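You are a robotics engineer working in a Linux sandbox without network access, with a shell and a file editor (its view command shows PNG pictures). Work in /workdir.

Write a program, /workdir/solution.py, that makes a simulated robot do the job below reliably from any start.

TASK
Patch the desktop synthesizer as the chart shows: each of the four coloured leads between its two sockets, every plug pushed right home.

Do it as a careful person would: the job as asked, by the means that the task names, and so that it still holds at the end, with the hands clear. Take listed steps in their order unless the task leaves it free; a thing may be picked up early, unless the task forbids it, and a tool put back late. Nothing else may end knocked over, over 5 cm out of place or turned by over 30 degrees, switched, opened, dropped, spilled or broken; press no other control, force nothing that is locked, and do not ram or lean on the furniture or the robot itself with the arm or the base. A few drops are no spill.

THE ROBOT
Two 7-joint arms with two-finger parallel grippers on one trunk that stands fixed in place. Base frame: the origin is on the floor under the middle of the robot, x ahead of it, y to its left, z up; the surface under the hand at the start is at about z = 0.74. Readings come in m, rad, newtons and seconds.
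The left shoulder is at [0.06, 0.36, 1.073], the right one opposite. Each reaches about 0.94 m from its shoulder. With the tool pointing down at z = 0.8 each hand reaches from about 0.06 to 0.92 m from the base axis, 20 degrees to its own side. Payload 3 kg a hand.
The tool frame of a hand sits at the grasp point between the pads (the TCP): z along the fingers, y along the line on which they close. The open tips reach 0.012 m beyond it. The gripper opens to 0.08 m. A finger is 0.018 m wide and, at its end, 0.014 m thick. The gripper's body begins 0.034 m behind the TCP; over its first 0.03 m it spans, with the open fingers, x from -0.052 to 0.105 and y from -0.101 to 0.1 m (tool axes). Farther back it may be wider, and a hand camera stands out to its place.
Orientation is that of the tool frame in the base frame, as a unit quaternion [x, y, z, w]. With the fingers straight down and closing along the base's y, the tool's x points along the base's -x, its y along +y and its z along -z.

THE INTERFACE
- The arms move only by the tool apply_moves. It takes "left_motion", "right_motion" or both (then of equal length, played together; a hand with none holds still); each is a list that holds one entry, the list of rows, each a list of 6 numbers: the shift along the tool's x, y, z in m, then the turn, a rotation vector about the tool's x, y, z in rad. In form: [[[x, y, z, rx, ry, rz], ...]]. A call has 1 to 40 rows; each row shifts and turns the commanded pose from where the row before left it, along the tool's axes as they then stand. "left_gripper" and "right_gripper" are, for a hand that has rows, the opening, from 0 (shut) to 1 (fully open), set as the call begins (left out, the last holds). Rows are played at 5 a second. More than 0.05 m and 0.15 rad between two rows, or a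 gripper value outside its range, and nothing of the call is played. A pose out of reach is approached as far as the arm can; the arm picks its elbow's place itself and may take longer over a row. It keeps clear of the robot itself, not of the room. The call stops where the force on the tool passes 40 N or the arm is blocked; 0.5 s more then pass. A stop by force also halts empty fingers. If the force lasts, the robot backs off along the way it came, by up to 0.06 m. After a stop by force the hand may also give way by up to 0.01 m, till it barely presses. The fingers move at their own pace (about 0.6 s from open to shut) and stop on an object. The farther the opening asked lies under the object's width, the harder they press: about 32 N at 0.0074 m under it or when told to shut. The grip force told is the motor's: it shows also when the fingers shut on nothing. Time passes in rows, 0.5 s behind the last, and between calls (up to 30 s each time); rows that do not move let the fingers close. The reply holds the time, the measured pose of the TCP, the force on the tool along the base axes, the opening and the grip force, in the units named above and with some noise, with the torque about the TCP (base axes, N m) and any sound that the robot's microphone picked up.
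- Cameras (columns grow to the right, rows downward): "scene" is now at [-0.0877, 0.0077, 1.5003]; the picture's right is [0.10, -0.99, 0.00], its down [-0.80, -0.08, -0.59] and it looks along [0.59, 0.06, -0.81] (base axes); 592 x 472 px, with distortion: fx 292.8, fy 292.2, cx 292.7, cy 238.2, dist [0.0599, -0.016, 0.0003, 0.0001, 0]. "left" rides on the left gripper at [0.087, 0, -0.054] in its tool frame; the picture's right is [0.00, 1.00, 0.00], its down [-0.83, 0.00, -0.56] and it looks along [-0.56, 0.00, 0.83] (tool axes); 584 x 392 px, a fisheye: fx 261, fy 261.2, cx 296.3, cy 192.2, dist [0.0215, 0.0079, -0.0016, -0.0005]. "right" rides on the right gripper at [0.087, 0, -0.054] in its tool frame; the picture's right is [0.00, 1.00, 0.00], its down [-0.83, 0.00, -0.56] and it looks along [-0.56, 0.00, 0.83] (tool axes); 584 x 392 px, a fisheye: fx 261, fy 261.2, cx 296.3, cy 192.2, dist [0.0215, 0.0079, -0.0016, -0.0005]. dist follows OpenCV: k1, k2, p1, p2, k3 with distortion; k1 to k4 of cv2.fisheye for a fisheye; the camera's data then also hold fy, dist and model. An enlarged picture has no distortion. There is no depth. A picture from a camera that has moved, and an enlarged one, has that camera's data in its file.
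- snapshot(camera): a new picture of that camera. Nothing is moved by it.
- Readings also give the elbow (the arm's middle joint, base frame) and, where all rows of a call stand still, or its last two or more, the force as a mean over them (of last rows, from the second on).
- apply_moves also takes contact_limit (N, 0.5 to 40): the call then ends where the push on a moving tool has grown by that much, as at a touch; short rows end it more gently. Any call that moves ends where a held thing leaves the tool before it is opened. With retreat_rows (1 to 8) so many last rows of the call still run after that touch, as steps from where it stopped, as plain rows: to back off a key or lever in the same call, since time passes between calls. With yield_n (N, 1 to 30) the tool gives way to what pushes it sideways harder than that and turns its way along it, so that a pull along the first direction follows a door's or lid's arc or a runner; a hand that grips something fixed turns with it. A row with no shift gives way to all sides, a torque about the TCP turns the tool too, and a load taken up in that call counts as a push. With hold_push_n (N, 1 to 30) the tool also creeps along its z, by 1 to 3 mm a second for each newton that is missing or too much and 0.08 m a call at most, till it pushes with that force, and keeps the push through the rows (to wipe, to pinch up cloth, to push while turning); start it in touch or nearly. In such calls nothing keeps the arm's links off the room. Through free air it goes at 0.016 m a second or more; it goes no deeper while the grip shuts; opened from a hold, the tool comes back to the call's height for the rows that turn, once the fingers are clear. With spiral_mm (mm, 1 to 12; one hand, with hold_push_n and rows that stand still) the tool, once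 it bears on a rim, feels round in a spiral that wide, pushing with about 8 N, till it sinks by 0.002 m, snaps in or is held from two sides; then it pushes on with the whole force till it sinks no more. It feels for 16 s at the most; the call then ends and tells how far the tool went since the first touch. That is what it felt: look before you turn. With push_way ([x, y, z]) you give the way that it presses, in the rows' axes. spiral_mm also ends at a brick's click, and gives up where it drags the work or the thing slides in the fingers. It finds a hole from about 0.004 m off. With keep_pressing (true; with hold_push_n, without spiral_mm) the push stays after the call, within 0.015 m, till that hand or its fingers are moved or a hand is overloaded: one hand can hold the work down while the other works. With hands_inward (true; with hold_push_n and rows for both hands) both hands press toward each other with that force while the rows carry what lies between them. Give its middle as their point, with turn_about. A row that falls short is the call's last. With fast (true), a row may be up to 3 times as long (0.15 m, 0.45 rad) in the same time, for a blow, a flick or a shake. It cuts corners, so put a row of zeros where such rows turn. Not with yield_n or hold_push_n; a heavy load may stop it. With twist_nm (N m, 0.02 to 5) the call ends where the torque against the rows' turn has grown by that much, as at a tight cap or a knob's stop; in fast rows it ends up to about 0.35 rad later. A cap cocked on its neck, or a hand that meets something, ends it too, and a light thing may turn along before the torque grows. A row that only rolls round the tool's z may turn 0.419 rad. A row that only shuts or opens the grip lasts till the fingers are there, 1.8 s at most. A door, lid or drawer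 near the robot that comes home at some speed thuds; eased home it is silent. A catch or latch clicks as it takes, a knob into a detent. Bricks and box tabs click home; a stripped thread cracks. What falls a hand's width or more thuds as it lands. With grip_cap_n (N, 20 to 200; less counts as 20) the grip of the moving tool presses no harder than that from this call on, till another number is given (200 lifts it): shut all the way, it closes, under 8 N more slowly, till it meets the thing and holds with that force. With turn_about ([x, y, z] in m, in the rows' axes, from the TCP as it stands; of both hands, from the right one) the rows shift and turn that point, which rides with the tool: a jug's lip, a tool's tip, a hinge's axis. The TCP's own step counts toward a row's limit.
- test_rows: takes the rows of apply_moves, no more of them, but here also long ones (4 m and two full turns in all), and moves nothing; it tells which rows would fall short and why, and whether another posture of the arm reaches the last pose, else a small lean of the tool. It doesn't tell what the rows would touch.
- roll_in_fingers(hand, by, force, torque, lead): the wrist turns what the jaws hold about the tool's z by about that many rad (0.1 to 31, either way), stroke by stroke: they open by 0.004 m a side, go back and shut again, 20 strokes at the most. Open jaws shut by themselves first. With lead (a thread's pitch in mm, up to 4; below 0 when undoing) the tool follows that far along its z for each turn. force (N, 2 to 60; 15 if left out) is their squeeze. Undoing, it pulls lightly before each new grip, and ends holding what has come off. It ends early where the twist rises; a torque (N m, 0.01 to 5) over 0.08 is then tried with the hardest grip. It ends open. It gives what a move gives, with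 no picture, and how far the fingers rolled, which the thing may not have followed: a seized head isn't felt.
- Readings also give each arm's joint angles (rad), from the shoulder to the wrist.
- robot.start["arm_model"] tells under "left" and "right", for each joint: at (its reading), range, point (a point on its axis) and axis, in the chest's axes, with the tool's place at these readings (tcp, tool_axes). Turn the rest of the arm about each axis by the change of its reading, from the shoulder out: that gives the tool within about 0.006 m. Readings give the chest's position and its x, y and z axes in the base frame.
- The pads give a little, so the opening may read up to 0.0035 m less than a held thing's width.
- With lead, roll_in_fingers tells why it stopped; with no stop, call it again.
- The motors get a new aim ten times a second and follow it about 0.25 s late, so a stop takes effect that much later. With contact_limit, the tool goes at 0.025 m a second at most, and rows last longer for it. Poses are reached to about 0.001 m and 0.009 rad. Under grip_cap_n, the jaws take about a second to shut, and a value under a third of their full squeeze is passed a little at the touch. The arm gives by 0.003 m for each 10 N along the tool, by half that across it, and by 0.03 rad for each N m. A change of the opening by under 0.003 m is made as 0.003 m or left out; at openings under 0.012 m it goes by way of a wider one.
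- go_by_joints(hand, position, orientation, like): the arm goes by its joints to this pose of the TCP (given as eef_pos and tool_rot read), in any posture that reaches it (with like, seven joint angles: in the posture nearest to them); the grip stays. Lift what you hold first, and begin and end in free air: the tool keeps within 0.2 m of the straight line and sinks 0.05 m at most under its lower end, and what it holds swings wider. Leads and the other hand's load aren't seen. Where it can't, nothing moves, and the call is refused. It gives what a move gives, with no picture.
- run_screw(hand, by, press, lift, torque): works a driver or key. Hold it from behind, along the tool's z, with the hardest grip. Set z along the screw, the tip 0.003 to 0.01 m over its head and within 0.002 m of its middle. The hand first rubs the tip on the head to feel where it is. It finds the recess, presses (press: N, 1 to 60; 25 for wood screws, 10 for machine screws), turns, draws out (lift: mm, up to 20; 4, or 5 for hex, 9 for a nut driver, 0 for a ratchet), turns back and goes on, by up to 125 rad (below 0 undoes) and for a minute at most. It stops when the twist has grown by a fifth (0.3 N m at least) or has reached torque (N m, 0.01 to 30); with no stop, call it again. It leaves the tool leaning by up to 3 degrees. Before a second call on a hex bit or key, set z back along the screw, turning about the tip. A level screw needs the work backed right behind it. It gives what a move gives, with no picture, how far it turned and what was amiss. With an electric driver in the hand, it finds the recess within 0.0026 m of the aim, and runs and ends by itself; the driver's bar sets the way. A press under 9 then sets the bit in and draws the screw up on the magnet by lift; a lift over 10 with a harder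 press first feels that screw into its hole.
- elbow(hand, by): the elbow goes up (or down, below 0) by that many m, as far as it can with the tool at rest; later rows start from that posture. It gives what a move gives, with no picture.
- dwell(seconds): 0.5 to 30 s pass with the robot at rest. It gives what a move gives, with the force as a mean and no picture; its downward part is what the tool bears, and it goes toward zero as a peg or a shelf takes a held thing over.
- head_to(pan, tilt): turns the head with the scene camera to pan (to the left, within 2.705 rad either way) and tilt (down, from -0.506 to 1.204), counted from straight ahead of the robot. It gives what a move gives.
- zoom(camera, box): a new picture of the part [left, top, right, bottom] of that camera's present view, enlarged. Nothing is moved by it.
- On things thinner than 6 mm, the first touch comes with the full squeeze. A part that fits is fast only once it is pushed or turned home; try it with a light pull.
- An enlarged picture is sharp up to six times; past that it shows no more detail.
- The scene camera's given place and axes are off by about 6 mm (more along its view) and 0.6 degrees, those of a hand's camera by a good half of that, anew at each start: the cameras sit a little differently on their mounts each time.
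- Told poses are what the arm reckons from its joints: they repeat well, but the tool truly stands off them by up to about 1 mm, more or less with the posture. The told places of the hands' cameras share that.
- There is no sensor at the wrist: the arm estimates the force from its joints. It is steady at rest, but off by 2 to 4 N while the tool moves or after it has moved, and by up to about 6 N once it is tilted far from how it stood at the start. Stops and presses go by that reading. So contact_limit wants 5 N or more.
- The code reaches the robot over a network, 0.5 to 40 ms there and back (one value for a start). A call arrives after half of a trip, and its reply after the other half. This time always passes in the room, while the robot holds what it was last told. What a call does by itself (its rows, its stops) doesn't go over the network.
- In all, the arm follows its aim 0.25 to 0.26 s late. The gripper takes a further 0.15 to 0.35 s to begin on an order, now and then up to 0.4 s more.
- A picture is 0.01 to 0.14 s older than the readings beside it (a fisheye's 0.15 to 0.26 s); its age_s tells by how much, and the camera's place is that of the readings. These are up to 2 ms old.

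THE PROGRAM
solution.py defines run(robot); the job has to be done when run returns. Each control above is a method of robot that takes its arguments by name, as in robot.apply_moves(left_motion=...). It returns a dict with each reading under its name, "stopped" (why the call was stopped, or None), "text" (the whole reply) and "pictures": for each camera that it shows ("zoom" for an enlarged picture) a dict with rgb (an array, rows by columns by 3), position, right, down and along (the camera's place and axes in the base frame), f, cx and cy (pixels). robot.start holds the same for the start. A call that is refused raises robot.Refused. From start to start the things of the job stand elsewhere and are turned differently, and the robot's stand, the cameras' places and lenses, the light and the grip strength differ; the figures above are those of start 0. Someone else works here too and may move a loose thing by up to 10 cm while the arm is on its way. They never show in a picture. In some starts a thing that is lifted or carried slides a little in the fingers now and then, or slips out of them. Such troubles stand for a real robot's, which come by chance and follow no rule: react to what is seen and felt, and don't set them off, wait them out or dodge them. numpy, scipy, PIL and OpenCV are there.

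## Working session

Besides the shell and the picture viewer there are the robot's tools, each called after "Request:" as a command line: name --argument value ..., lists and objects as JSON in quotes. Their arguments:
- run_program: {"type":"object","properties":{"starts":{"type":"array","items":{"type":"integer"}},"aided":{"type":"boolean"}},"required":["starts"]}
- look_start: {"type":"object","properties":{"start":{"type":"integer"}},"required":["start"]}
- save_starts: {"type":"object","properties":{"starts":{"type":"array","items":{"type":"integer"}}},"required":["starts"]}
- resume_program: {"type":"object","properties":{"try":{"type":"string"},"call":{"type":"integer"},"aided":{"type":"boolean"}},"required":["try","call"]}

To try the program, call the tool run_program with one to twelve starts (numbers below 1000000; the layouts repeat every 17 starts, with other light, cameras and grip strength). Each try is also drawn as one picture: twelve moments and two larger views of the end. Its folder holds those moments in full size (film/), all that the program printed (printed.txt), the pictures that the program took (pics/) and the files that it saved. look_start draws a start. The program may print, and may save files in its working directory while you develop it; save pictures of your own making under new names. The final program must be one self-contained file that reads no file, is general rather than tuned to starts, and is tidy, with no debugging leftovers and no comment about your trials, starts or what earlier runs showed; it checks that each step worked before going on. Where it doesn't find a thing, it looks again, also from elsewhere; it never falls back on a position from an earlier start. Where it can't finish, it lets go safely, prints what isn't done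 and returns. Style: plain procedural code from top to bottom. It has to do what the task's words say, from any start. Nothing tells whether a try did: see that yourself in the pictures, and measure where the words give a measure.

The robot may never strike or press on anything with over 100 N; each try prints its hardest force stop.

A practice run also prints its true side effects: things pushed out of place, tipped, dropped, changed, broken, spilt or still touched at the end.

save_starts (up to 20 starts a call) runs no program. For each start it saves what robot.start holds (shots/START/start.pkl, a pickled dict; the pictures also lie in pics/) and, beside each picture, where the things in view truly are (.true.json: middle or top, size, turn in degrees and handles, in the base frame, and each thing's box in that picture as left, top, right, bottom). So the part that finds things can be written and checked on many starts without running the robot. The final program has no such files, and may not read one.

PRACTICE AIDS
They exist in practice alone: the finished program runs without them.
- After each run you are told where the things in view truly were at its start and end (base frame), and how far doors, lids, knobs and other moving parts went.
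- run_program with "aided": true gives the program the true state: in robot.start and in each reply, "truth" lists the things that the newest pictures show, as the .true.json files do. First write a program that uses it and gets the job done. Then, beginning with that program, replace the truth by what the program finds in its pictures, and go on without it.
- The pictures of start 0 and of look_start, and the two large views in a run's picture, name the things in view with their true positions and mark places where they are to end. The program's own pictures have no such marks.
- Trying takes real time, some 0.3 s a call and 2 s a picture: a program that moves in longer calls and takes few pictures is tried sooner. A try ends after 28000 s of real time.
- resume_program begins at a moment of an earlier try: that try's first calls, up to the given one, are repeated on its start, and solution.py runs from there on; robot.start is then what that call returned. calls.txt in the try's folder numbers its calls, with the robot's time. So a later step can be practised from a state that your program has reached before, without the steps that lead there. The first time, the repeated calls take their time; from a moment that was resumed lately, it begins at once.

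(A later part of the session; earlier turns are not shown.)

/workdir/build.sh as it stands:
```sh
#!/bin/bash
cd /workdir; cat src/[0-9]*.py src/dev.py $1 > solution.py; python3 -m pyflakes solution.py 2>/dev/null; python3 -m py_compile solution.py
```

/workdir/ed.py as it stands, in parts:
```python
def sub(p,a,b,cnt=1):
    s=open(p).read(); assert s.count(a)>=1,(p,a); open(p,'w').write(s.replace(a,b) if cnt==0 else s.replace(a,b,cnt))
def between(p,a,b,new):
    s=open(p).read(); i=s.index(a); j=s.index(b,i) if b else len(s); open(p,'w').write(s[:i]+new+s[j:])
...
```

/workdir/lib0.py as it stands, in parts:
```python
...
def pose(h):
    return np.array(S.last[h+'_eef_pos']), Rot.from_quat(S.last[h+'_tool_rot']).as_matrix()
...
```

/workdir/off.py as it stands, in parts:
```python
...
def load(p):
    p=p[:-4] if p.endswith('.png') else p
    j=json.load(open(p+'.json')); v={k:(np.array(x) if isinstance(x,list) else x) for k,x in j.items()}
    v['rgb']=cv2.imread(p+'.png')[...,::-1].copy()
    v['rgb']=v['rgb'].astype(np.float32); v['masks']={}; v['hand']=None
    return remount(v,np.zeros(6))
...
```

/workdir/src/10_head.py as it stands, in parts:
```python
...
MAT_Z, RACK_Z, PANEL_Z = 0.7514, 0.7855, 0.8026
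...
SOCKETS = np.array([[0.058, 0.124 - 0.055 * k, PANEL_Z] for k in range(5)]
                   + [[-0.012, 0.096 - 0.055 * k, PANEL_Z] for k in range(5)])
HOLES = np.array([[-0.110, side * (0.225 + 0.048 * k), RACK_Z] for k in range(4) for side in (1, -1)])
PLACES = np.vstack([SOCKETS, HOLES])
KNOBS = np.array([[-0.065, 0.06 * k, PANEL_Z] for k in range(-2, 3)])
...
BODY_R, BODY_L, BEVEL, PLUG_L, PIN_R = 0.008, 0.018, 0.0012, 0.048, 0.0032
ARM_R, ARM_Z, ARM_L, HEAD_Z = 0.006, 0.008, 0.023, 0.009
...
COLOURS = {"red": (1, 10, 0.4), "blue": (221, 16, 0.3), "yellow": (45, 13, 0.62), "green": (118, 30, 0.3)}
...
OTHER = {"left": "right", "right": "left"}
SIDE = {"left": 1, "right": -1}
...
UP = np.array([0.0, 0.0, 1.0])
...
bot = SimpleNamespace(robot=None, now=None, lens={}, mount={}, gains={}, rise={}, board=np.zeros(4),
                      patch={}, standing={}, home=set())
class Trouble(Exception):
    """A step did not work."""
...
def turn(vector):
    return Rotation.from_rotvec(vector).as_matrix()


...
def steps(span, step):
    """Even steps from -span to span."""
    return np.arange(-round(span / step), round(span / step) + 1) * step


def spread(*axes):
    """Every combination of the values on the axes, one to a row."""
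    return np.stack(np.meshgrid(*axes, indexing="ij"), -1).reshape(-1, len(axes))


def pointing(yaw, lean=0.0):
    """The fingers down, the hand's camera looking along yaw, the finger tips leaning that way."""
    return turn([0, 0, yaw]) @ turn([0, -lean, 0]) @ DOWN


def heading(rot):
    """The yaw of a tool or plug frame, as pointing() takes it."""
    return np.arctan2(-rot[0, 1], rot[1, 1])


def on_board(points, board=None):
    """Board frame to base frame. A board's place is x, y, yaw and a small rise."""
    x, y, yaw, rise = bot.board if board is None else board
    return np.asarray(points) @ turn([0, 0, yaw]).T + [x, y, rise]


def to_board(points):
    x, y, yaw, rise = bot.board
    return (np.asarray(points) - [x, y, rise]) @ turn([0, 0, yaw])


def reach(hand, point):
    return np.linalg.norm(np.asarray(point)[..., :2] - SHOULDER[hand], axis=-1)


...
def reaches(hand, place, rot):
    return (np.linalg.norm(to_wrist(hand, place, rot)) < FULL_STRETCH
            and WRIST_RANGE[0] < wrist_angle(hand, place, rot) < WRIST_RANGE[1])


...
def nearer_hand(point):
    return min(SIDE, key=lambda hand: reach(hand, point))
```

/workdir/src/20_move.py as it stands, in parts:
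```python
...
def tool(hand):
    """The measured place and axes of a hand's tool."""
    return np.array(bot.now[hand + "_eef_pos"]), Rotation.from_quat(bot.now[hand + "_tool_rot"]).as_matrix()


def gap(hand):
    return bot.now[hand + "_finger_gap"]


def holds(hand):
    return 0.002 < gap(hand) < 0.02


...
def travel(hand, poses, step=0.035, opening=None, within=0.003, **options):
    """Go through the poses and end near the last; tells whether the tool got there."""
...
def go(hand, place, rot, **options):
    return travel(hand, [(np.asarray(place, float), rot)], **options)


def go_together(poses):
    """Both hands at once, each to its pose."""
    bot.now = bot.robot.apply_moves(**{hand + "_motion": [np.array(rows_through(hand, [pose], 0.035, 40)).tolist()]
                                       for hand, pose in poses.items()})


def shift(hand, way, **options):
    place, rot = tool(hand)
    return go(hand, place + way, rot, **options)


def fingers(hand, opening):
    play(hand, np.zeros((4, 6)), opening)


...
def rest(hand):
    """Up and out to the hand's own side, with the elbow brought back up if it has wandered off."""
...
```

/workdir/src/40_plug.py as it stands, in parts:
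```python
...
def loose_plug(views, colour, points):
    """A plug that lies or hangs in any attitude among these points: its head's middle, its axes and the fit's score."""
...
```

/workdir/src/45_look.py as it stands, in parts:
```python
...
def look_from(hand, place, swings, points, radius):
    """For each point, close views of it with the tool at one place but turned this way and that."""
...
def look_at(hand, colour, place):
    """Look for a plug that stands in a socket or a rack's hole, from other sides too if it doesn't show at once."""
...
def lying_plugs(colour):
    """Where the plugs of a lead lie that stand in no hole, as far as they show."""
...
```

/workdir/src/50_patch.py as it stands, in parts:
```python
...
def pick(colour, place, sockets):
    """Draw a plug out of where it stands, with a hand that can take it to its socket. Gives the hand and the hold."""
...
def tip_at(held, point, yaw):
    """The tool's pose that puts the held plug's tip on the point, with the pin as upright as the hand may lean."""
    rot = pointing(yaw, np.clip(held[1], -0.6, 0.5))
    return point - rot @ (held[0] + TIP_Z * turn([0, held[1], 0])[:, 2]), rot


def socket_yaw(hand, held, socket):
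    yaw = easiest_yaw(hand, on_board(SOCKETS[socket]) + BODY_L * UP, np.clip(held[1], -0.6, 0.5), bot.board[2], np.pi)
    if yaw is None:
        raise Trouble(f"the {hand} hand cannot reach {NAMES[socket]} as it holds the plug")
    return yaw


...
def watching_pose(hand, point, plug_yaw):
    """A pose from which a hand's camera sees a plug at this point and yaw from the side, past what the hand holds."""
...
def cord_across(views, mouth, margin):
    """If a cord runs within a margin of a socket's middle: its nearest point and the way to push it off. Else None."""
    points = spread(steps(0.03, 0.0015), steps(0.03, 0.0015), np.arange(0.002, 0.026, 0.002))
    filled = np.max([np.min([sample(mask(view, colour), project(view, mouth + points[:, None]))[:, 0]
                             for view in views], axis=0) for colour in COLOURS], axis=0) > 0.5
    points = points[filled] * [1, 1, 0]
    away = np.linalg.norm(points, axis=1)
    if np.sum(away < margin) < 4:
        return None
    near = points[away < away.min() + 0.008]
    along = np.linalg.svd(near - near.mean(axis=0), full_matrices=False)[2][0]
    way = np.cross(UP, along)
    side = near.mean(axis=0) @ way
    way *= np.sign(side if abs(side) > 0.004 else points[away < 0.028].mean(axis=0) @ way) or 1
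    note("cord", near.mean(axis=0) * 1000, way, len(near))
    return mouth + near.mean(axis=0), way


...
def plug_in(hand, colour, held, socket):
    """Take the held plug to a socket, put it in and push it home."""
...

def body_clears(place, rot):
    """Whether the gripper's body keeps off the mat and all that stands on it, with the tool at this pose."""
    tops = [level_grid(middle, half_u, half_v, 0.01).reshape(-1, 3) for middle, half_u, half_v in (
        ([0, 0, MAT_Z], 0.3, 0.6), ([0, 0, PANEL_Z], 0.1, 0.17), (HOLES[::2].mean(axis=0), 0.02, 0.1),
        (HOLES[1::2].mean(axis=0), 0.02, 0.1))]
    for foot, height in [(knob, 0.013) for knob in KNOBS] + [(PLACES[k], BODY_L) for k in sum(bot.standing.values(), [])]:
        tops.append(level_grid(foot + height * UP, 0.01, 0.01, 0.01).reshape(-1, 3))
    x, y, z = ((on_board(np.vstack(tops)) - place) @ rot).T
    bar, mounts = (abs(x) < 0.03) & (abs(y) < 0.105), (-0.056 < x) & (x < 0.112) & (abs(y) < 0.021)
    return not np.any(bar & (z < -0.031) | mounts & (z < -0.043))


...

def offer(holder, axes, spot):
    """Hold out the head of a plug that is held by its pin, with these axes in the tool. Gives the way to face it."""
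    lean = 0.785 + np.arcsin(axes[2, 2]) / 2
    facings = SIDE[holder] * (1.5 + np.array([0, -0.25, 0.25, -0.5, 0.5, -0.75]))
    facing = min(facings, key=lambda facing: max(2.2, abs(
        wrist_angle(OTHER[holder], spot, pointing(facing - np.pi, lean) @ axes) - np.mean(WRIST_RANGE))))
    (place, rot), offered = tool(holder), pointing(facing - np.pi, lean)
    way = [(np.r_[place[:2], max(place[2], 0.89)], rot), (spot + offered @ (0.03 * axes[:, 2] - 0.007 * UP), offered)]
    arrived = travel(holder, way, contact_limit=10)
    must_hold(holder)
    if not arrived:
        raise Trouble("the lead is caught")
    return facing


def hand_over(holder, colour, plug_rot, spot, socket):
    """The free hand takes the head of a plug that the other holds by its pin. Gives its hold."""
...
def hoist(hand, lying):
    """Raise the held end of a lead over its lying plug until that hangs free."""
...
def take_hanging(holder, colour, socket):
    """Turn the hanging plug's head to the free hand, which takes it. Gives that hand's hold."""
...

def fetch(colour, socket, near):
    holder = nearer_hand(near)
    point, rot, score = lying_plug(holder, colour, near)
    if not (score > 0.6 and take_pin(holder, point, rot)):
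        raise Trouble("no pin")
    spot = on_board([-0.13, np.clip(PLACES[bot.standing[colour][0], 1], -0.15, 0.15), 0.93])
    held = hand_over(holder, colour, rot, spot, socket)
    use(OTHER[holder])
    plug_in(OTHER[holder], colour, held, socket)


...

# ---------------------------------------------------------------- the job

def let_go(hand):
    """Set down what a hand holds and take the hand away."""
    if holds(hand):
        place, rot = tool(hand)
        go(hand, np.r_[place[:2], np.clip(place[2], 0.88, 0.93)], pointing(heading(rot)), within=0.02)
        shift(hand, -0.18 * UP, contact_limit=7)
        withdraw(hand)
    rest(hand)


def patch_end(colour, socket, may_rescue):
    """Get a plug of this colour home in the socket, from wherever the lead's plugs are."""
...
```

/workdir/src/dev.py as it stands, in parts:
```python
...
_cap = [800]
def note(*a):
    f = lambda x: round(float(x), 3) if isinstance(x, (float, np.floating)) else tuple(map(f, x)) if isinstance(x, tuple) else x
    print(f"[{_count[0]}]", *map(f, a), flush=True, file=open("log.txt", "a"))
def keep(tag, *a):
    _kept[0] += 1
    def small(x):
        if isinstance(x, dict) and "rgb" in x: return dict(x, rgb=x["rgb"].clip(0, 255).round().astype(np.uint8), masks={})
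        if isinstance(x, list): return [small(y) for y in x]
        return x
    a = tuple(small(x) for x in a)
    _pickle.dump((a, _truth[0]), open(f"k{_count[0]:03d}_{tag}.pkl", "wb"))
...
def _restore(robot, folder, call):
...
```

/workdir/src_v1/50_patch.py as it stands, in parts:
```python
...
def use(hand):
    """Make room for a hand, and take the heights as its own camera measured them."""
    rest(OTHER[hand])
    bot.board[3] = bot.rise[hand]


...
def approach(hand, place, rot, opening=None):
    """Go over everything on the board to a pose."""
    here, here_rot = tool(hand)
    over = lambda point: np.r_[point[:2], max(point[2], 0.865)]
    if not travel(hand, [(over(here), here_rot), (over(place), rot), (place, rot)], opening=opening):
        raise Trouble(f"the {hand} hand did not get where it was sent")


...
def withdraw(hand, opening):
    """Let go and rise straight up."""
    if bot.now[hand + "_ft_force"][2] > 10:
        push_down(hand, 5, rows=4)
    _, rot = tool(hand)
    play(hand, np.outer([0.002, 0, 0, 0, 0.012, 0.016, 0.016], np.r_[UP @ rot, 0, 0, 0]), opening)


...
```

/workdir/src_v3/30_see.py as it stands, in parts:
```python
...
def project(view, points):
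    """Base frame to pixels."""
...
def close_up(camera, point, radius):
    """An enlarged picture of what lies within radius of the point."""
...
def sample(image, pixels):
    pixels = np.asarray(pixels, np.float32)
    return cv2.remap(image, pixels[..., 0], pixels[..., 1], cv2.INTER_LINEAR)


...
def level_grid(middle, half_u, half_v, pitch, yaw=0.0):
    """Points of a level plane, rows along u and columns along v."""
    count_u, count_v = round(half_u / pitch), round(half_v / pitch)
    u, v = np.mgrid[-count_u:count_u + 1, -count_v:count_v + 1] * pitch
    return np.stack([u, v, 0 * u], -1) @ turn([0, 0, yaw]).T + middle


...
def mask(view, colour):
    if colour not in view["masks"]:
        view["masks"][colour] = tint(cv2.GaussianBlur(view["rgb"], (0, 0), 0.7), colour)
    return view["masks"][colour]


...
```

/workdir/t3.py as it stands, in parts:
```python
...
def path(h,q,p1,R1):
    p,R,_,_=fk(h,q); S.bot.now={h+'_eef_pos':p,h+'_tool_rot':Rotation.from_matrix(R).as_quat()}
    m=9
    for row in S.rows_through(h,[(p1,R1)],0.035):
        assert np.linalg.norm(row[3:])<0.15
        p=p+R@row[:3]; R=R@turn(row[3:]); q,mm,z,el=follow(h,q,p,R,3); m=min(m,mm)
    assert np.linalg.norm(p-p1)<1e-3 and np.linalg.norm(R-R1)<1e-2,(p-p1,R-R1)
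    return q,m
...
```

```bash
cd /workdir; cat src/30_see.py src/35_chart.py
```

```text
# ---------------------------------------------------------------- cameras

def remount(view, mount):
    """The view with its camera shifted and turned on its mount."""
    axes = np.column_stack([view["right"], view["down"], view["along"]])
    return dict(view, eye=view["position"] + axes @ mount[:3], axes=axes @ turn(mount[3:]))


def settle():
    """Pictures lag behind the readings, so the arms must have stood still for a moment."""
    bot.now = bot.robot.dwell(seconds=0.6)


def developed(camera, picture):
    """A picture with the camera's true place and true colours, and with the hand that it shows."""
    rgb = (picture["rgb"] * bot.gains[camera]).astype(np.float32)
    hand = None if camera == "scene" else (*tool(camera), gap(camera))
    return remount(dict(picture, rgb=rgb, hand=hand, masks={}), bot.mount[camera])


def snapshot(camera):
    settle()
    bot.lens[camera] = bot.robot.snapshot(camera=camera)["pictures"][camera]
    return developed(camera, bot.lens[camera])


def project(view, points):
    """Base frame to pixels."""
    x, y, z = np.moveaxis((np.asarray(points) - view["eye"]) @ view["axes"], -1, 0)
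    if view.get("model") == "fisheye":
        off_axis = np.hypot(x, y) + 1e-12
        angle = np.arctan2(off_axis, z)
        scale = angle * np.polyval(np.r_[view["dist"][3::-1], 1], angle ** 2) / off_axis
    else:
        scale = 1 / np.maximum(z, 1e-3)
        if view.get("model") == "radial":
            spread = np.minimum((x * x + y * y) * scale ** 2, 3.0)
            scale = scale * (1 + view["dist"][0] * spread + view["dist"][1] * spread ** 2)
    return np.stack([view["cx"] + view["f"] * x * scale, view["cy"] + view.get("fy", view["f"]) * y * scale], -1)


def close_up(camera, point, radius):
    """An enlarged picture of what lies within radius of the point."""
    settle()
    view = bot.lens[camera]
    if camera != "scene":
        place, rot = tool(camera)
        view = dict(view, eye=place + rot @ CAMERA_PLACE, axes=rot @ CAMERA_AXES)
    else:
        view = remount(view, bot.mount[camera])
    size = np.array(view["rgb"].shape[1::-1])
    half = np.clip(view["f"] * radius / np.linalg.norm(point - view["eye"]), 45, size[1] / 2 - 1)
    middle = np.clip(project(view, point), half, size - half - 1)
    box = [int(edge) for edge in np.r_[middle - half, middle + half]]
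    return developed(camera, bot.robot.zoom(camera=camera, box=box)["pictures"]["zoom"])


def sample(image, pixels):
    pixels = np.asarray(pixels, np.float32)
    return cv2.remap(image, pixels[..., 0], pixels[..., 1], cv2.INTER_LINEAR)


def grey(view):
    return view["rgb"].mean(axis=2)


def level_grid(middle, half_u, half_v, pitch, yaw=0.0):
    """Points of a level plane, rows along u and columns along v."""
    count_u, count_v = round(half_u / pitch), round(half_v / pitch)
    u, v = np.mgrid[-count_u:count_u + 1, -count_v:count_v + 1] * pitch
    return np.stack([u, v, 0 * u], -1) @ turn([0, 0, yaw]).T + middle


def tint(rgb, colour):
    """How surely each pixel has a lead's colour, from 0 to 1."""
    hue, saturation, value = np.moveaxis(cv2.cvtColor(rgb, cv2.COLOR_RGB2HSV), -1, 0)
    middle, tolerance, least = COLOURS[colour]
    off = np.abs((hue - middle + 180) % 360 - 180)
    return (np.clip((tolerance - off) / 6 + 0.5, 0, 1) * np.clip((saturation - least) / 0.2 + 0.5, 0, 1)
            * np.clip((value - 12) / 16, 0, 1)).astype(np.float32)


def mask(view, colour):
    if colour not in view["masks"]:
        view["masks"][colour] = tint(cv2.GaussianBlur(view["rgb"], (0, 0), 0.7), colour)
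    return view["masks"][colour]


def balance_white(camera, view):
    """Take the camera's colour cast out, by the bare part of the panel."""
    bare = on_board(level_grid([-0.025, 0, PANEL_Z], 0.02, 0.12, 0.004))
    colour = np.median(sample(view["rgb"], project(view, bare)), axis=(0, 1))
    bot.gains[camera] = bot.gains[camera] * PANEL_COLOUR * colour[1] / colour


# ---------------------------------------------------------------- finding the board

def panel_pattern(pitch):
    """The synthesizer from above: a pale panel with a dark stripe and dark knobs."""
    u, v, _ = np.moveaxis(level_grid(np.zeros(3), 0.114, 0.18, pitch), -1, 0)
    pattern = np.where((abs(u) < 0.1) & (abs(v) < 0.16), 1.0, 0.3)
    pattern[(u > 0.028) & (u < 0.095) & (abs(v) < 0.155)] = 0.15
    for knob in KNOBS:
        pattern[np.hypot(u - knob[0], v - knob[1]) < 0.011] = 0.2
    return cv2.GaussianBlur(pattern.astype(np.float32), (0, 0), 1.0)


def match_panel(view, near, slack, swing):
    """The board's rough place within slack and swing of a guess, from one wide view; None if it doesn't show."""
    pitch, best = 0.003, (0.6, None)
    pattern, image = panel_pattern(pitch), grey(view)
    for yaw in near[2] + np.arange(-swing, swing, 0.0175):
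        grid = level_grid([near[0], near[1], PANEL_Z], 0.114 + slack, 0.18 + slack, pitch, yaw)
        scores = cv2.matchTemplate(sample(image, project(view, grid)), pattern, cv2.TM_CCOEFF_NORMED)
        _, score, _, (column, row) = cv2.minMaxLoc(scores)
        if score > best[0]:
            x, y, _ = grid[row + pattern.shape[0] // 2, column + pattern.shape[1] // 2]
            best = (score, np.array([x, y, yaw, near[3]]))
    note("match_panel", *best)
    return best[1]


def find_ring(view, socket, near, slack):
    """Where an empty socket's grey ring lies within slack of a point, or None."""
    pitch = 0.00025
    radius = np.linalg.norm(level_grid(np.zeros(3), 0.0115, 0.0115, pitch), axis=-1)
    pattern = np.select([radius < 0.0036, radius < 0.0088], [0.1, 0.55], 0.15 if socket < 5 else 0.85)
    pattern = cv2.GaussianBlur(pattern.astype(np.float32), (0, 0), 1.5)
    grid = level_grid(near, 0.0115 + slack, 0.0115 + slack, pitch)
    scores = cv2.matchTemplate(sample(grey(view), project(view, grid)), pattern, cv2.TM_CCOEFF_NORMED)
    _, score, _, (column, row) = cv2.minMaxLoc(scores)
    if score < 0.85 or not (0 < row < len(scores) - 1 and 0 < column < len(scores) - 1):
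        return None
    before, after = scores[[row - 1, row], [column, column - 1]], scores[[row + 1, row], [column, column + 1]]
    fine = 0.5 * (before - after) / (before + after - 2 * score - 1e-9)
    return grid[row + len(pattern) // 2, column + len(pattern) // 2] + np.r_[fine * pitch, 0]


def sight_sockets(view, slack):
    """The empty sockets that show in a view: their numbers and their pixels."""
    rings = {k: find_ring(view, k, point, slack) for k, point in enumerate(on_board(SOCKETS))}
    seen = [k for k, ring in rings.items() if ring is not None]
    return seen, np.array([project(view, rings[k]) for k in seen]).reshape(-1, 2)


def fit_board(sightings, hand=None):
    """Fit the board's place to sighted sockets and, if a hand is named, its camera's mount too."""
    def misses(x):
        out = [(project(remount(view, x[4:]) if hand else view, on_board(SOCKETS[seen], bot.board + x[:4])) - pixels)
               .ravel() / view["f"] / 0.0006 for view, seen, pixels in sightings]
        return np.concatenate(out + [x / freedom])

    if not any(seen for _, seen, _ in sightings):
        return False
    freedom = np.array([1, 1, 1, 0.002, 0.004, 0.004, 0.008, 0.007, 0.007, 0.007] if hand else [1, 1, 0.004, 1e-5])
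    fit = least_squares(misses, np.zeros(len(freedom)), loss="soft_l1", x_scale=0.001)
    error = np.median(abs(fit.fun[:-len(freedom)]))
    note("fit_board", hand, [len(s[1]) for s in sightings], fit.x * 1000, error)
    if error > (2.5 if hand else 6):
        return False
    bot.board = bot.board + fit.x[:4]
    if hand:
        bot.mount[hand], bot.rise[hand] = fit.x[4:], bot.board[3]
    return True


def find_board():
    """Find the synthesizer with the head's camera, turning the head if it doesn't show."""
    for hand in SIDE:
        rest(hand)
    for pan, tilt in ((0.0, 0.72), (0.3, 0.65), (-0.3, 0.65), (0.0, 0.9)):
        bot.now = bot.robot.head_to(pan=pan, tilt=tilt)
        view = snapshot("scene")
        board = match_panel(view, [0.7, 0.0, 0.0, bot.board[3]], 0.33, 0.7)
        if board is not None:
            bot.board = board
            balance_white("scene", view)
            return
    raise Trouble("the synthesizer is nowhere to be seen")


def calibrate(hand):
    """Look at the sockets from several sides, to learn how the hand's camera sits and where the board is."""
    for _ in range(2):
        sightings, bot.board[3] = [], 0.0
        for u, v, z, yaw, lean in ((-0.04, 0.06, 0.95, 0.0, 0.0), (-0.05, 0.03, 0.93, 0.9, 0.0),
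                                   (-0.05, 0.16, 0.97, -0.3, -0.3), (-0.04, 0.03, 0.93, -1.1, 0.0),
                                   (-0.07, 0.02, 0.90, -0.3, 0.3)):
            place = within_reach(hand, on_board([u, v * SIDE[hand], z]), 0.75 + 0.2 * min(lean, 0))
            go(hand, place, pointing(bot.board[2] + yaw * SIDE[hand], lean), opening=FULL_GAP, within=0.02)
            view = snapshot(hand)
            if not sightings:
                closer = match_panel(view, bot.board, 0.05, 0.1)
                bot.board = bot.board if closer is None else closer
            sightings.append((view, *sight_sockets(view, 0.015)))
        if sum(len(seen) >= 4 for _, seen, _ in sightings) >= 4 and fit_board(sightings, hand):
            balance_white(hand, sightings[2][0])
            return
        find_board()
    raise Trouble(f"the {hand} camera does not show the sockets")


def follow_board(hand):
    """Look whether the board is still where it was, and take its new place if it is not."""
    use(hand)
    for back in (0.05, 0.2):
        approach(hand, within_reach(hand, on_board([-back, 0.05 * SIDE[hand], 0.98]), 0.75), pointing(bot.board[2]))
        view = snapshot(hand)
        board = match_panel(view, bot.board, 0.12, 0.35)
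        if board is not None:
            if np.linalg.norm(board[:2] - bot.board[:2]) > 0.012 or abs(board[2] - bot.board[2]) > 0.05:
                bot.board = board
            fit_board([(view, *sight_sockets(view, 0.015))])
            return
    raise Trouble("the synthesizer is no longer where it was")


# ---------------------------------------------------------------- reading the chart

def dark_bars(view):
    """The corners (from the top left, clockwise) of each wide dark bar on a pale ground."""
    image = cv2.GaussianBlur(view["rgb"], (0, 0), 1.0).max(axis=2)
    dark = (image < 0.42 * np.percentile(image, 90)).astype(np.uint8)
    for contour in cv2.findContours(dark, cv2.RETR_LIST, cv2.CHAIN_APPROX_SIMPLE)[0]:
        if cv2.contourArea(contour) < 1000:
            continue
        solid = cv2.drawContours(np.zeros_like(dark), [contour], -1, 1, cv2.FILLED)
        inside = cv2.findNonZero(cv2.morphologyEx(solid, cv2.MORPH_OPEN, np.ones((5, 5))))
        if inside is None:
            continue
        hull = cv2.convexHull(inside)[:, 0].astype(np.float32)
        corners = hull[[np.argmax(hull @ way) for way in ([-1, -1], [1, -1], [1, 1], [-1, 1])]]
        width, height = np.linalg.norm(corners[1] - corners[0]), np.linalg.norm(corners[3] - corners[0])
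        if height > 15 and 2.5 < width / height < 7 and cv2.contourArea(corners) > 0.93 * cv2.contourArea(hull):
            yield corners


def chart_in(view):
    """The two sockets of each colour, from the dots on the chart's drawing of the panel; None if unclear."""
    dots = np.column_stack([(0.155 - SOCKETS[:, 1]) / 0.31, (0.095 - SOCKETS[:, 0]) / 0.067])
    spot = level_grid(np.zeros(3), 0.003, 0.003, 0.001)[..., :2].reshape(-1, 2) / [0.31, 0.067]
    for corners in dark_bars(view):
        warp = cv2.getPerspectiveTransform(np.float32([[0, 0], [1, 0], [1, 1], [0, 1]]), corners)
        shown = sample(view["rgb"], cv2.perspectiveTransform(dots[:, None] + spot, warp))
        patch = {colour: [int(k) for k in np.flatnonzero(tint(shown, colour).mean(axis=1) > 0.4)] for colour in COLOURS}
        if all(len(pair) == 2 and pair[0] < 5 <= pair[1] for pair in patch.values()):
            return patch
    return None


def read_chart():
    """Read the chart that stands behind the synthesizer, looking round if it isn't legible at once."""
    for u, v, radius in ((0.3, 0, 0.24), (0.3, 0.15, 0.22), (0.3, -0.15, 0.22), (0.3, 0, 0.15), (0.25, 0, 0.36)):
        point = on_board([u, v, 0.89])
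        bot.now = bot.robot.head_to(pan=float(np.arctan2(point[1], point[0])), tilt=0.55)
        snapshot("scene")
        patch = chart_in(close_up("scene", point, radius))
        if patch:
            return patch
    raise Trouble("the chart cannot be read")
```

```bash
cd /workdir; cat src/40_plug.py src/45_look.py; cat ed.py off.py show.py lg.sh x.py
```

```text
# ---------------------------------------------------------------- finding a plug

def plug_outline(place, rot, eye):
    """Points on the coloured outline of a plug as seen from the eye, and the way out from them (plug frame)."""
    eye = (eye - place) @ rot
    parts = [(np.zeros(3), UP, BODY_L, BODY_R), (ARM_Z * UP, np.array([-1.0, 0, 0]), ARM_L, ARM_R)]
    points, outwards = [], []
    for (base, axis, length, radius), other in zip(parts, parts[::-1]):
        along = (eye - base) @ axis
        toward = eye - base - along * axis
        grazing = np.arccos(min(radius / np.linalg.norm(toward), 1.0))
        round_about = lambda angles: (np.outer(np.cos(angles), unit(toward))
                                      + np.outer(np.sin(angles), np.cross(axis, unit(toward))))
        depths = np.arange(0.0015, length - 0.001, 0.0015)
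        outward = [np.repeat(round_about([grazing, -grazing]), len(depths), axis=0)]
        edge = [base + np.outer(np.tile(depths, 2), axis) + radius * outward[0]]
        for end, cap, cap_shows in ((base, -axis, along < 0), (base + length * axis, axis, along > length)):
            angles = np.arange(-np.pi, np.pi, 0.0015 / radius)
            normals = round_about(angles[(abs(angles) < grazing) != cap_shows])
            rim = end - BEVEL * cap + (radius - BEVEL) * normals
            out = unit(np.cross(np.cross(axis, normals), rim - eye))
            outward.append(out * np.sign((out * (normals + cap)).sum(axis=1, keepdims=True)))
            edge.append(rim + BEVEL * outward[-1])
        edge, outward = np.vstack(edge), np.vstack(outward)
        sight = (edge + 0.0005 * outward)[:, None] + unit(edge - eye)[:, None] * steps(0.03, 0.001)[:, None]
        depth = (sight - other[0]) @ other[1]
        aside = np.linalg.norm(sight - other[0] - depth[..., None] * other[1], axis=-1)
        free = ~((depth > 0) & (depth < other[2]) & (aside < other[3])).any(axis=1)
        points.append(edge[free])
        outwards.append(outward[free])
    return np.vstack(points), np.vstack(outwards)


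def agreement(view, colour, place, rot, shifts, probe, pin_weight):
    """For each shift of a plug, how much of its head's outline and of its pin's two sides lies on edges."""
    def either_side(image, points, outward):
        return [sample(image, project(view, (points + side * outward) @ rot.T + place + shifts[:, None]))
                for side in (-probe, probe)]

    inner, outer = either_side(mask(view, colour), *plug_outline(place, rot, view["eye"]))
    score = (inner - outer).mean(axis=1)
    if pin_weight:
        across = np.tile([[1], [-1]], (16, 1)) * unit(np.cross(UP, (view["eye"] - place) @ rot))
        along = np.outer(np.linspace(BODY_L + 0.002, PLUG_L - 0.004, 32), UP)
        inner, outer = either_side(view["rgb"], along + PIN_R * across, across / 2)
        contrast = abs(inner - outer).sum(axis=2) / (inner + outer + 20).sum(axis=2)
        score += pin_weight * np.minimum(contrast / 0.1, 1).mean(axis=1)
    return score


def best_fit(views, colour, point, rots, shifts, probe, pin_weight=0.0):
    """Of all these axes and shifts of a plug whose head has its middle at the point, the one that the views show.

    Gives the head's middle, the axes and the score.
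    """
    scores = np.array([np.mean([agreement(view, colour, point - HEAD_Z * rot[:, 2], rot, shifts, probe, pin_weight)
                                for view in views], axis=0) for rot in rots])
    which, where = np.unravel_index(np.argmax(scores), scores.shape)
    return point + shifts[where], rots[which], scores[which, where]


def closer_fit(views, colour, point, rot, freedom, pin_weight=0.0):
    """Improve a fit in ever smaller steps; freedom marks the plug's axes along and about which it may move."""
    shifts = spread(*[steps(2 * free, 1) for free in freedom[:3]])
    turns = np.vstack([np.zeros(3)] + [way * axis for axis in np.eye(3)[np.array(freedom[3:]) > 0] for way in (1, -1)])
    for step in (0.001, 0.001, 0.0005, 0.0005, 0.0005, 0.00025, 0.00025):
        point, rot, score = best_fit(views, colour, point, rot @ turn(turns * step * 70), shifts @ rot.T * step,
                                     0.0004 + step, pin_weight)
    return point, rot, score


def standing_plug(views, colour, foot, sway):
    """A plug whose pin is in the hole at the foot point, its head within a few times sway of the hole's axis.

    Gives its head's middle, its yaw and how far it stands proud, or None.
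    """
    around = foot + HEAD_Z * UP + spread(*[steps(0.012, 0.004)] * 3)
    if min(sample(mask(view, colour), project(view, around[:, None])).mean() for view in views) < 0.04:
        return None
    shifts = spread(steps(4 * sway, 0.002), steps(4 * sway, 0.002), np.arange(0, 0.027, 0.002))
    allowed = lambda shift: np.linalg.norm(shift[..., :2], axis=-1) <= sway * (2.5 + shift[..., 2] / 0.01)
    rots = [pointing(yaw) for yaw in steps(np.pi, np.pi / 12)[1:]]
    point, rot, _ = best_fit(views, colour, foot + HEAD_Z * UP, rots, shifts[allowed(shifts)], 0.0016)
    point, rot, score = closer_fit(views, colour, point, rot, [sway > 0, sway > 0, 1, 0, 0, 1])
    off = point - foot - HEAD_Z * UP
    note("standing", colour, off * 1000, heading(rot), score)
    return (point, heading(rot), off[2]) if score > 0.45 and off[2] > -0.006 and allowed(0.7 * off) else None


def thickest(views, colour, points):
    """The point at which two or more views show a lump of the colour as thick as a plug's head, or None."""
    shares = []
    for view in views:
        blur = 0.004 * view["f"] / np.linalg.norm(points.mean(axis=0) - view["eye"])
        image = cv2.GaussianBlur(mask(view, colour), (0, 0), blur)
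        shares.append(ndimage.map_coordinates(image, project(view, points).T[::-1], order=1))
    shares = np.sort(shares, axis=0)
    best = np.argmax(shares[-2] + shares.mean(axis=0))
    note("thickest", colour, to_board(points[best]), shares[:, best])
    return points[best] if shares[-2, best] > 0.5 else None


def loose_plug(views, colour, points):
    """A plug that lies or hangs in any attitude among these points: its head's middle, its axes and the fit's score."""
    point = thickest(views, colour, points)
    if point is None:
        return None, None, 0.0
    rots = np.array([pointing(2.4 * k, np.arcsin(k / 75)) for k in range(-75, 76)])
    arms = point - rots[:, None, :, 0] * np.linspace(0.01, 0.02, 6)[:, None]
    covered = np.mean([sample(mask(view, colour), project(view, arms)).mean(axis=1) for view in views], axis=0)
    spins, shifts = turn(np.outer(steps(np.pi, np.pi / 9)[1:], [1, 0, 0])), spread(*[steps(0.005, 0.0025)] * 3)
    fits = [best_fit(views, colour, point, rot @ spins, shifts, 0.002, 0.7) for rot in rots[np.argsort(-covered)[:45]]]
    for count in (6, 2, 1):
        fits = sorted(fits, key=lambda fit: -fit[2])[:count]
        fits = [closer_fit(views, colour, point, rot, np.ones(6), 0.7) for point, rot, _ in fits]
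    point, rot, score = fits[0]
    note("loose", to_board(point), rot[:, 2], -rot[:, 0], score)
    return point, rot, score


def offered_plug(views, colour, point, rot, closing):
    """A plug near this pose whose pin is held between pads that close along an axis; gives what loose_plug gives."""
    point = thickest(views, colour, point + spread(*[steps(0.024, 0.002)] * 3))
    if point is None:
        return None, None, 0.0
    rots = [turn(pitch * closing) @ rot @ turn(roll * UP) for pitch in steps(0.6, 0.2) for roll in steps(3, 0.2)]
    point, rot, _ = best_fit(views, colour, point, rots, spread(*[steps(0.008, 0.002)] * 3), 0.0016)
    point, rot, score = closer_fit(views, colour, point, rot, np.ones(6))
    note("offered plug", to_board(point), rot[:, 2], -rot[:, 0], score)
    return point, rot, score


# ---------------------------------------------------------------- looking where the plugs are

def look_from(hand, place, swings, points, radius):
    """For each point, close views of it with the tool at one place but turned this way and that."""
    use(hand)
    views = []
    for swing in swings:
        approach(hand, within_reach(hand, place, 0.78), pointing(bot.board[2] + swing), 0.06)
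        views.append([close_up(hand, point, radius) for point in points])
    return list(zip(*views))


def look_at(hand, colour, place):
    """Look for a plug that stands in a socket or a rack's hole, from other sides too if it doesn't show at once."""
    foot = on_board(PLACES[place])
    for height, swings in ((0.075, (0.45, -0.45)), (0.1, (1.0, 0.0)), (0.1, (0.0, -1.0))):
        views, = look_from(hand, foot + height * UP, swings, [foot + 0.018 * UP], 0.045)
        keep("hole", list(views), colour, foot)
        plug = standing_plug(views, colour, foot, 0.002)
        if plug or (place < len(SOCKETS) and any(find_ring(view, place, foot, 0.006) is not None for view in views)):
            return plug
    return None


def survey_racks():
    """The holes of the racks in which the plugs of each colour stand."""
    found = {colour: [] for colour in COLOURS}
    for hand in SIDE:
        holes = [place for place in range(len(SOCKETS), len(PLACES)) if PLACES[place, 1] * SIDE[hand] > 0]
        middle = on_board(PLACES[holes].mean(axis=0))
        views, = look_from(hand, middle + 0.13 * UP, (0.4, -0.4), [middle], 0.13)
        keep("rack", list(views), hand, bot.board)
        for colour in COLOURS:
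            found[colour] += [place for place in holes if standing_plug(views, colour, on_board(PLACES[place]), 0.002)]
    return found


def take_stock(colour):
    """Look again where a lead's plugs stand."""
    follow_board(nearer_hand(bot.board))
    bot.standing[colour] = survey_racks()[colour]
    for socket in bot.patch[colour]:
        if look_at(nearer_hand(on_board(SOCKETS[socket])), colour, socket):
            bot.standing[colour].append(socket)
        else:
            bot.home.discard(socket)
    note("stock", colour, bot.standing[colour], bot.home)


def look_over():
    """Look once more at the plugs that were pushed home, and strike off those that don't show as home."""
    for hand in SIDE:
        plugs = [(colour, socket) for colour, pair in bot.patch.items() for socket in pair
                 if socket in bot.home and SOCKETS[socket, 1] * SIDE[hand] > 0]
        feet = [on_board(SOCKETS[socket]) for _, socket in plugs]
        shown = look_from(hand, on_board([0.01, 0.06 * SIDE[hand], 0.92]), (0.45, -0.45), feet, 0.045)
        for (colour, socket), foot, views in zip(plugs, feet, shown):
            keep("last", list(views), colour, foot)
            plug = standing_plug(views, colour, foot, 0.002)
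            if plug is None or plug[2] > HOME_SLACK:
                bot.home.discard(socket)


def lying_plugs(colour):
    """Where the plugs of a lead lie that stand in no hole, as far as they show."""
    points = spread(np.arange(-0.36, 0.2, 0.004), steps(0.48, 0.004), np.arange(MAT_Z - 0.004, PANEL_Z + 0.035, 0.006))
    points = on_board(points[(abs(points[:, 0]) > 0.1) | (abs(points[:, 1]) > 0.172) | (points[:, 2] > PANEL_Z)])
    standing = [on_board(PLACES[place]) + HEAD_Z * UP for place in bot.standing[colour]]
    views, lying = [], []
    for back in (0.0, 0.13):
        for hand in SIDE:
            use(hand)
            for u, v, yaw in ((-0.10, 0.12, 0.0), (-0.04, 0.33, -0.5), (-0.10, 0.22, 0.6)):
                rot = pointing(bot.board[2] + yaw * SIDE[hand], -0.2)
                approach(hand, on_board([u - back, v * SIDE[hand], 1.0]), rot, FULL_GAP)
                views.append(snapshot(hand))
        keep("lying", views, colour, bot.board, bot.standing)
        while len(standing + lying) < 2:
            for head in standing + lying:
                points = points[np.linalg.norm(points - head, axis=1) > 0.026]
            point = thickest(views, colour, points)
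            if point is None:
                break
            lying.append(point)
        if lying:
            break
    return lying


def look_round(hand, point, facing, radius):
    """Close views from three sides of what is in the air within a radius of the point."""
    views = []
    for yaw in facing + np.sign(facing) * np.array([0.55, -0.65, 0.0]):
        go(hand, point + turn(yaw * UP) @ [-0.14 - 0.4 * radius, 0, 0.11], pointing(yaw, 0.55), opening=FULL_GAP, within=0.02)
        views.append(close_up(hand, point, radius))
    keep("hanging", views, point)
    return views
def sub(p,a,b,cnt=1):
    s=open(p).read(); assert s.count(a)>=1,(p,a); open(p,'w').write(s.replace(a,b) if cnt==0 else s.replace(a,b,cnt))
def between(p,a,b,new):
    s=open(p).read(); i=s.index(a); j=s.index(b,i) if b else len(s); open(p,'w').write(s[:i]+new+s[j:])
H,M,C,P,L,Q,R=['src/'+n+'.py' for n in '10_head 20_move 30_see 40_plug 45_look 50_patch 90_run'.split()]
# offline helpers
import json,cv2,numpy as np,pickle,glob,os,sys
import solution as S
from solution import *
def load(p):
    p=p[:-4] if p.endswith('.png') else p
    j=json.load(open(p+'.json')); v={k:(np.array(x) if isinstance(x,list) else x) for k,x in j.items()}
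    v['rgb']=cv2.imread(p+'.png')[...,::-1].copy()
    v['rgb']=v['rgb'].astype(np.float32); v['masks']={}; v['hand']=None
    return remount(v,np.zeros(6))
def save(p,rgb): cv2.imwrite(p,np.ascontiguousarray(rgb[...,::-1]))
def states(folder):
    f=open(folder+'/state.pkl','rb'); out={}
    try:
        while True: n,s=pickle.load(f); out[n]=s
    except EOFError: return out
def kept(f):
    a,t=pickle.load(open(f,'rb'))
    def big(x):
        if isinstance(x,dict) and 'rgb' in x: return dict(x,rgb=x['rgb'].astype(np.float32),masks={},hand=x.get('hand'))
        return [big(y) for y in x] if isinstance(x,list) else x
    return [big(x) for x in a],t
# show.py run tags cols scale [sel]
from off import *
from mont import mont
run,tag,cols,scale=sys.argv[1],sys.argv[2],int(sys.argv[3]),float(sys.argv[4])
fs=sorted(sum([glob.glob(f'runs/{r}/k*_{t}.pkl') for r in run.split(',') for t in tag.split(',')],[]),key=lambda f:(f.split("/k")[0],int(f.split("/k")[1].split("_")[0])))
if len(sys.argv)>5: fs=eval(f'fs[{sys.argv[5]}]')
ims=[]
for f in fs:
    a,truth=pickle.load(open(f,'rb'))
    vs=[]
    for x in a:
        for y in (x if isinstance(x,list) else [x]):
            if isinstance(y,dict) and 'rgb' in y: vs.append(y)
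    for v in vs:
        im=v['rgb'][...,::-1].copy(); cv2.putText(im,f.split('/')[1][:3]+f.split('start')[1][:-4],(4,24),0,0.8,(0,255,255),2); ims.append(im)
mont(ims,'m.png',cols,scale)
#!/bin/bash
# lg.sh RUN : filtered log
awk '!/fit_board|match_panel/ && !(/\] standing / && $NF+0<0.3)' runs/$1/log.txt | cut -c1-190

def _run(robot):
    _restore(robot, "025_start6", 63)
    for colour in ("yellow", "green", "blue", "red"):
        try:
            lying = lying_plugs(colour)
            fetch(colour, bot.patch[colour][1], lying[0])
        except Trouble as trouble:
            note("TROUBLE", trouble)
            keep("top", close_up("scene", on_board([-0.1, 0, PANEL_Z + 0.08]), 0.35))
            break
        for hand in SIDE:
            let_go(hand)
        keep("top", close_up("scene", on_board([0, 0, PANEL_Z]), 0.45))
```

```bash
cd /workdir; cp -r src src_v4; cat > e.py <<'EOF'
from ed import *
sub(P,'''def thickest(views''','''def occupied(views, colour, points):
    """Those of the points that show in a lead's colour in all the views."""
    for view in views:
        points = points[ndimage.map_coordinates(mask(view, colour), project(view, points).T[::-1], order=1) > 0.5]
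    return points


def main_direction(points):
    return np.linalg.svd(points - points.mean(axis=0), full_matrices=False)[2][0]


def thickest(views''')
sub(Q,'''    points = spread(steps(0.03, 0.0015), steps(0.03, 0.0015), np.arange(0.002, 0.026, 0.002))
    filled = np.max([np.min([sample(mask(view, colour), project(view, mouth + points[:, None]))[:, 0]
                             for view in views], axis=0) for colour in COLOURS], axis=0) > 0.5
    points = points[filled] * [1, 1, 0]
''','''    points = mouth + spread(steps(0.03, 0.0015), steps(0.03, 0.0015), np.arange(0.002, 0.026, 0.002))
    points = (np.vstack([occupied(views, colour, points) for colour in COLOURS]) - mouth) * [1, 1, 0]
''')
sub(Q,'''    along = np.linalg.svd(near - near.mean(axis=0), full_matrices=False)[2][0]
    way = np.cross(UP, along)
''','''    way = np.cross(UP, main_direction(near))
''')
between(Q,'def body_clears','def offer(','''def has_room(place, rot):
    """Whether the gripper keeps off the mat and all that stands on it, but for its finger tips, at this pose."""
    blocks = [([0, 0, MAT_Z], 0.3, 0.6), ([0, 0, PANEL_Z], 0.1, 0.17)]
    blocks += [(HOLES[side::2].mean(axis=0), 0.02, 0.1) for side in (0, 1)]
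    blocks += [(knob + 0.013 * UP, 0.01, 0.01) for knob in KNOBS]
    blocks += [(PLACES[k] + BODY_L * UP, 0.01, 0.01) for places in bot.standing.values() for k in places]
    tops = np.vstack([level_grid(*block, 0.01).reshape(-1, 3) for block in blocks])
    x, y, z = ((on_board(tops) - place) @ rot).T
    jaws, bar = (abs(x) < 0.01) & (abs(y) < 0.025), (abs(x) < 0.03) & (abs(y) < 0.105)
    mounts = (-0.056 < x) & (x < 0.112) & (abs(y) < 0.021)
    return not np.any(jaws & (z < 0.003) | bar & (z < -0.031) | mounts & (z < -0.043))


def pinch(hand, poses):
    """Shut the finger tips on a thin thing, at the first of these targets and attitudes that has room.

    Tells whether they got there.
    """
    poses = ((target - 0.007 * rot[:, 2], rot) for target, rot in poses)
    place, rot = next((pose for pose in poses if reaches(hand, *pose) and has_room(*pose)), (None, None))
    if place is None:
        return False
    with suppress(Trouble):
        approach(hand, place - 0.035 * rot[:, 2], rot, 0.022)
        if not go(hand, place, rot, step=0.004, contact_limit=7):
            shift(hand, 0.0005 * UP)
    note("pinch", to_board(place), heading(rot), rot[:, 2], (tool(hand)[0] - place) @ rot * 1000)
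    if np.linalg.norm(tool(hand)[0] - place) > 0.009:
        withdraw(hand)
        return False
    fingers(hand, 0.0)
    shift(hand, 0.04 * UP, step=0.015)
    note("pinched", gap(hand))
    return True


def take_pin(hand, colour, near):
    """Pinch the pin of a plug that lies near a point, its head out on the flat side of the gripper.

    Gives the plug's axes, or None.
    """
    views, = look_from(hand, np.r_[near[:2], 0.89], (0.8, 0.0, -0.8), [near], 0.06)
    keep("loose", list(views), colour, near)
    point, rot, score = loose_plug(views, colour, near + spread(*[steps(0.014, 0.002)] * 3))
    if score < 0.6:
        return None
    pin = rot[:, 2]
    yaw, rise = np.arctan2(-pin[1], -pin[0]), np.arcsin(pin[2])
    poses = [(point + 0.03 * pin, turn(roll * pin) @ pointing(yaw + swing, lean - rise))
             for roll in (0, 0.12, -0.12) for swing in (0, 0.25, -0.25, 0.45, -0.45)
             for lean in (0.1, 0.0, 0.25, -0.15, 0.45, 0.7) if lean - rise > -0.8]
    return rot if pinch(hand, poses) and holds(hand) else None


def lay_down(hand, v):
    """Lay what a hand holds on the free mat before the synthesizer, v to the left of its middle."""
    place, rot, level = *tool(hand), pointing(bot.board[2])
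    over, along = on_board([-0.175, v, 0.89]), on_board([-0.175, v - 0.04 * SIDE[hand], MAT_Z + 0.025])
    travel(hand, [(np.r_[place[:2], max(place[2], over[2])], rot), (over, level)], within=0.02, contact_limit=10)
    shift(hand, along - over, contact_limit=7)
    withdraw(hand)


def move_into_open(colour, head, v):
    """Lift a plug that cannot be taken where it lies by the cord next to it, and lay it on the free mat."""
    hand = nearer_hand(head)
    views, = look_from(hand, np.r_[head[:2], 0.93], (0.9, 0.0, -0.9), [head], 0.11)
    keep("cord", list(views), colour, head, bot.board, bot.standing)
    space = head * [1, 1, 0] + spread(steps(0.1, 0.002), steps(0.1, 0.002), np.arange(MAT_Z, PANEL_Z + 0.035, 0.002))
    cord = occupied(views, colour, space)
    others = np.vstack([occupied(views, other, space) for other in COLOURS if other != colour])
    poses = []
    for point in sorted(cord[::8], key=lambda point: abs(np.linalg.norm(point - head) - 0.045)):
        piece = cord[np.linalg.norm(cord - point, axis=1) < 0.012]
        middle, (x, y, _) = piece.mean(axis=0), main_direction(piece)
        if len(piece) > 20 and np.all(np.linalg.norm((others - middle) * [1, 1, 0.7], axis=1) > 0.016):
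            poses += [(middle, pointing(np.arctan2(y, x) + about)) for about in (0, np.pi)]
    if not pinch(hand, poses):
        raise Trouble(f"the {colour} cord cannot be taken")
    lay_down(hand, v)


''')
between(Q,'def fetch(','# ---------------------------------------------------------------- the job','''def fetch(colour, head):
    """Patch a loose plug whose other end is in a socket: one hand lifts it by the pin, the other takes its head."""
    partner, = bot.standing[colour]
    socket, v = max(set(bot.patch[colour]) - {partner}), SOCKETS[partner, 1]
    holder = min(SIDE, key=lambda hand: max(reach(hand, head), reach(OTHER[hand], on_board(SOCKETS[socket])) - 0.05))
    rot = take_pin(holder, colour, head)
    if rot is None:
        move_into_open(colour, head, v)
    else:
        held = hand_over(holder, colour, rot, on_board([-0.13, v, 0.93]), socket)
        use(OTHER[holder])
        plug_in(OTHER[holder], colour, held, socket)


def patch_hanging(colour, lying):
    """Patch a lead with a loose plug and none in a socket: lifted by one end it hangs, and the free hand takes it."""
    shares = [dict(zip(SIDE, pair)) for pair in (bot.patch[colour], bot.patch[colour][::-1])]
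    sockets = min(shares, key=lambda share: max(reach(hand, on_board(SOCKETS[share[hand]])) for hand in SIDE))
    if bot.standing[colour]:
        holder, held = pick(colour, bot.standing[colour][0], sockets)
    else:
        taken = (head for head in lying if take_pin(nearer_hand(head), colour, head) is not None)
        head = next(taken, None)
        if head is None:
            return move_into_open(colour, lying[0], to_board(lying[0])[1] / 2)
        holder, held = nearer_hand(head), None
    hand, place = OTHER[holder], tool(holder)[0]
    try:
        hoist(holder, max(lying, key=lambda point: np.linalg.norm(point - place), default=place))
        other_held = take_hanging(holder, colour, sockets[hand])
        mouth, yaw = on_board(SOCKETS[sockets[hand]]), socket_yaw(hand, other_held, sockets[hand])
        go_together({holder: watching_pose(holder, mouth + 0.14 * UP, yaw),
                     hand: tip_at(other_held, mouth + [-0.06, 0.02 * SIDE[hand], 0.09], yaw)})
        use(hand)
        plug_in(hand, colour, other_held, sockets[hand])
    finally:
        let_go(hand)
        if held is not None and holds(holder):
            use(holder)
            plug_in(holder, colour, held, sockets[holder])
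        let_go(holder)


def rescue(colour):
    """Take a step with a lead of which a plug is missing from the racks and the sockets."""
    lying, standing = lying_plugs(colour), bot.standing[colour]
    for place, foot in enumerate(on_board(PLACES)):
        if any(np.linalg.norm(head - foot - HEAD_Z * UP) < 0.014 for head in lying):
            if look_at(nearer_hand(foot), colour, place):
                return standing.append(place)
    if standing and standing[0] >= len(SOCKETS):
        patch_hanging(colour, lying)
    elif not lying:
        raise Trouble(f"a {colour} plug is nowhere to be seen")
    elif standing:
        fetch(colour, lying[0])
    else:
        patch_hanging(colour, lying)


''')
between(Q,'def let_go(',None,'''def let_go(hand):
    """Set down what a hand holds and take the hand away."""
    if holds(hand):
        lay_down(hand, to_board(tool(hand)[0])[1])
    rest(hand)


''')
s=open(R).read()
print(s[:300])
EOF
tail -32 src/50_patch.py | head -5; head -3 src/90_run.py
```

```text
        go(hand, np.r_[place[:2], np.clip(place[2], 0.88, 0.93)], pointing(heading(rot)), within=0.02)
        shift(hand, -0.18 * UP, contact_limit=7)
        withdraw(hand)
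    rest(hand)


def patch_all():
    """Outputs first, then inputs, the inner leads before the outer; so the cords keep off the sockets still wanted."""
```

```bash
cd /workdir; python3 - <<'EOF'
s=open('e.py').read()
s=s.replace("between(Q,'def let_go(',None,'''","between(Q,'def let_go(','def patch_end','''")
s=s[:s.index("s=open(R).read()")]
s+='''
sub(Q,"def patch_end(colour, socket, may_rescue):","def patch_end(colour, socket):")
sub(Q,"if socket in bot.home or (len(standing) < 2 and not may_rescue):","if socket in bot.home:")
sub(R,"""    for end, may_rescue in ((0, True), (1, False), (1, True), (0, True)):
        for colour in colours:
            patch_end(colour, bot.patch[colour][end], may_rescue)
""","""    for end in (0, 1, 0, 1):
        for colour in colours:
            patch_end(colour, bot.patch[colour][end])
""")
sub(R,"patch_end(colour, socket, True)","patch_end(colour, socket)")
'''
open('e.py','w').write(s)
EOF
python3 e.py; cat > x.py <<'EOF'

def _run(robot):
    _restore(robot, "032_start6", 288)
    _cap[0] = 400
    note(bot.standing, bot.home)
    patch_end("red", bot.patch["red"][1])
    for hand in SIDE:
        let_go(hand)
    keep("top", close_up("scene", on_board([0, 0, PANEL_Z]), 0.45))
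EOF
./build.sh x.py; ls shots | head -3; python3 -c "
import json
for t in json.load(open('shots/3/pics/000_scene.true.json' if __import__('os').path.exists('shots/3/pics/000_scene.true.json') else __import__('glob').glob('shots/3/**/*scene*.true.json',recursive=True)[0])): print(t if 'plug' not in str(t) else str(t)[:80])
" | cut -c1-330; tail -3 runs/032_start6/calls.txt | cut -c1-150
```

```text
0
1
10
time_s
things
549 864.2 s zoom
550 872.4 s dwell
551 872.4 s zoom
```

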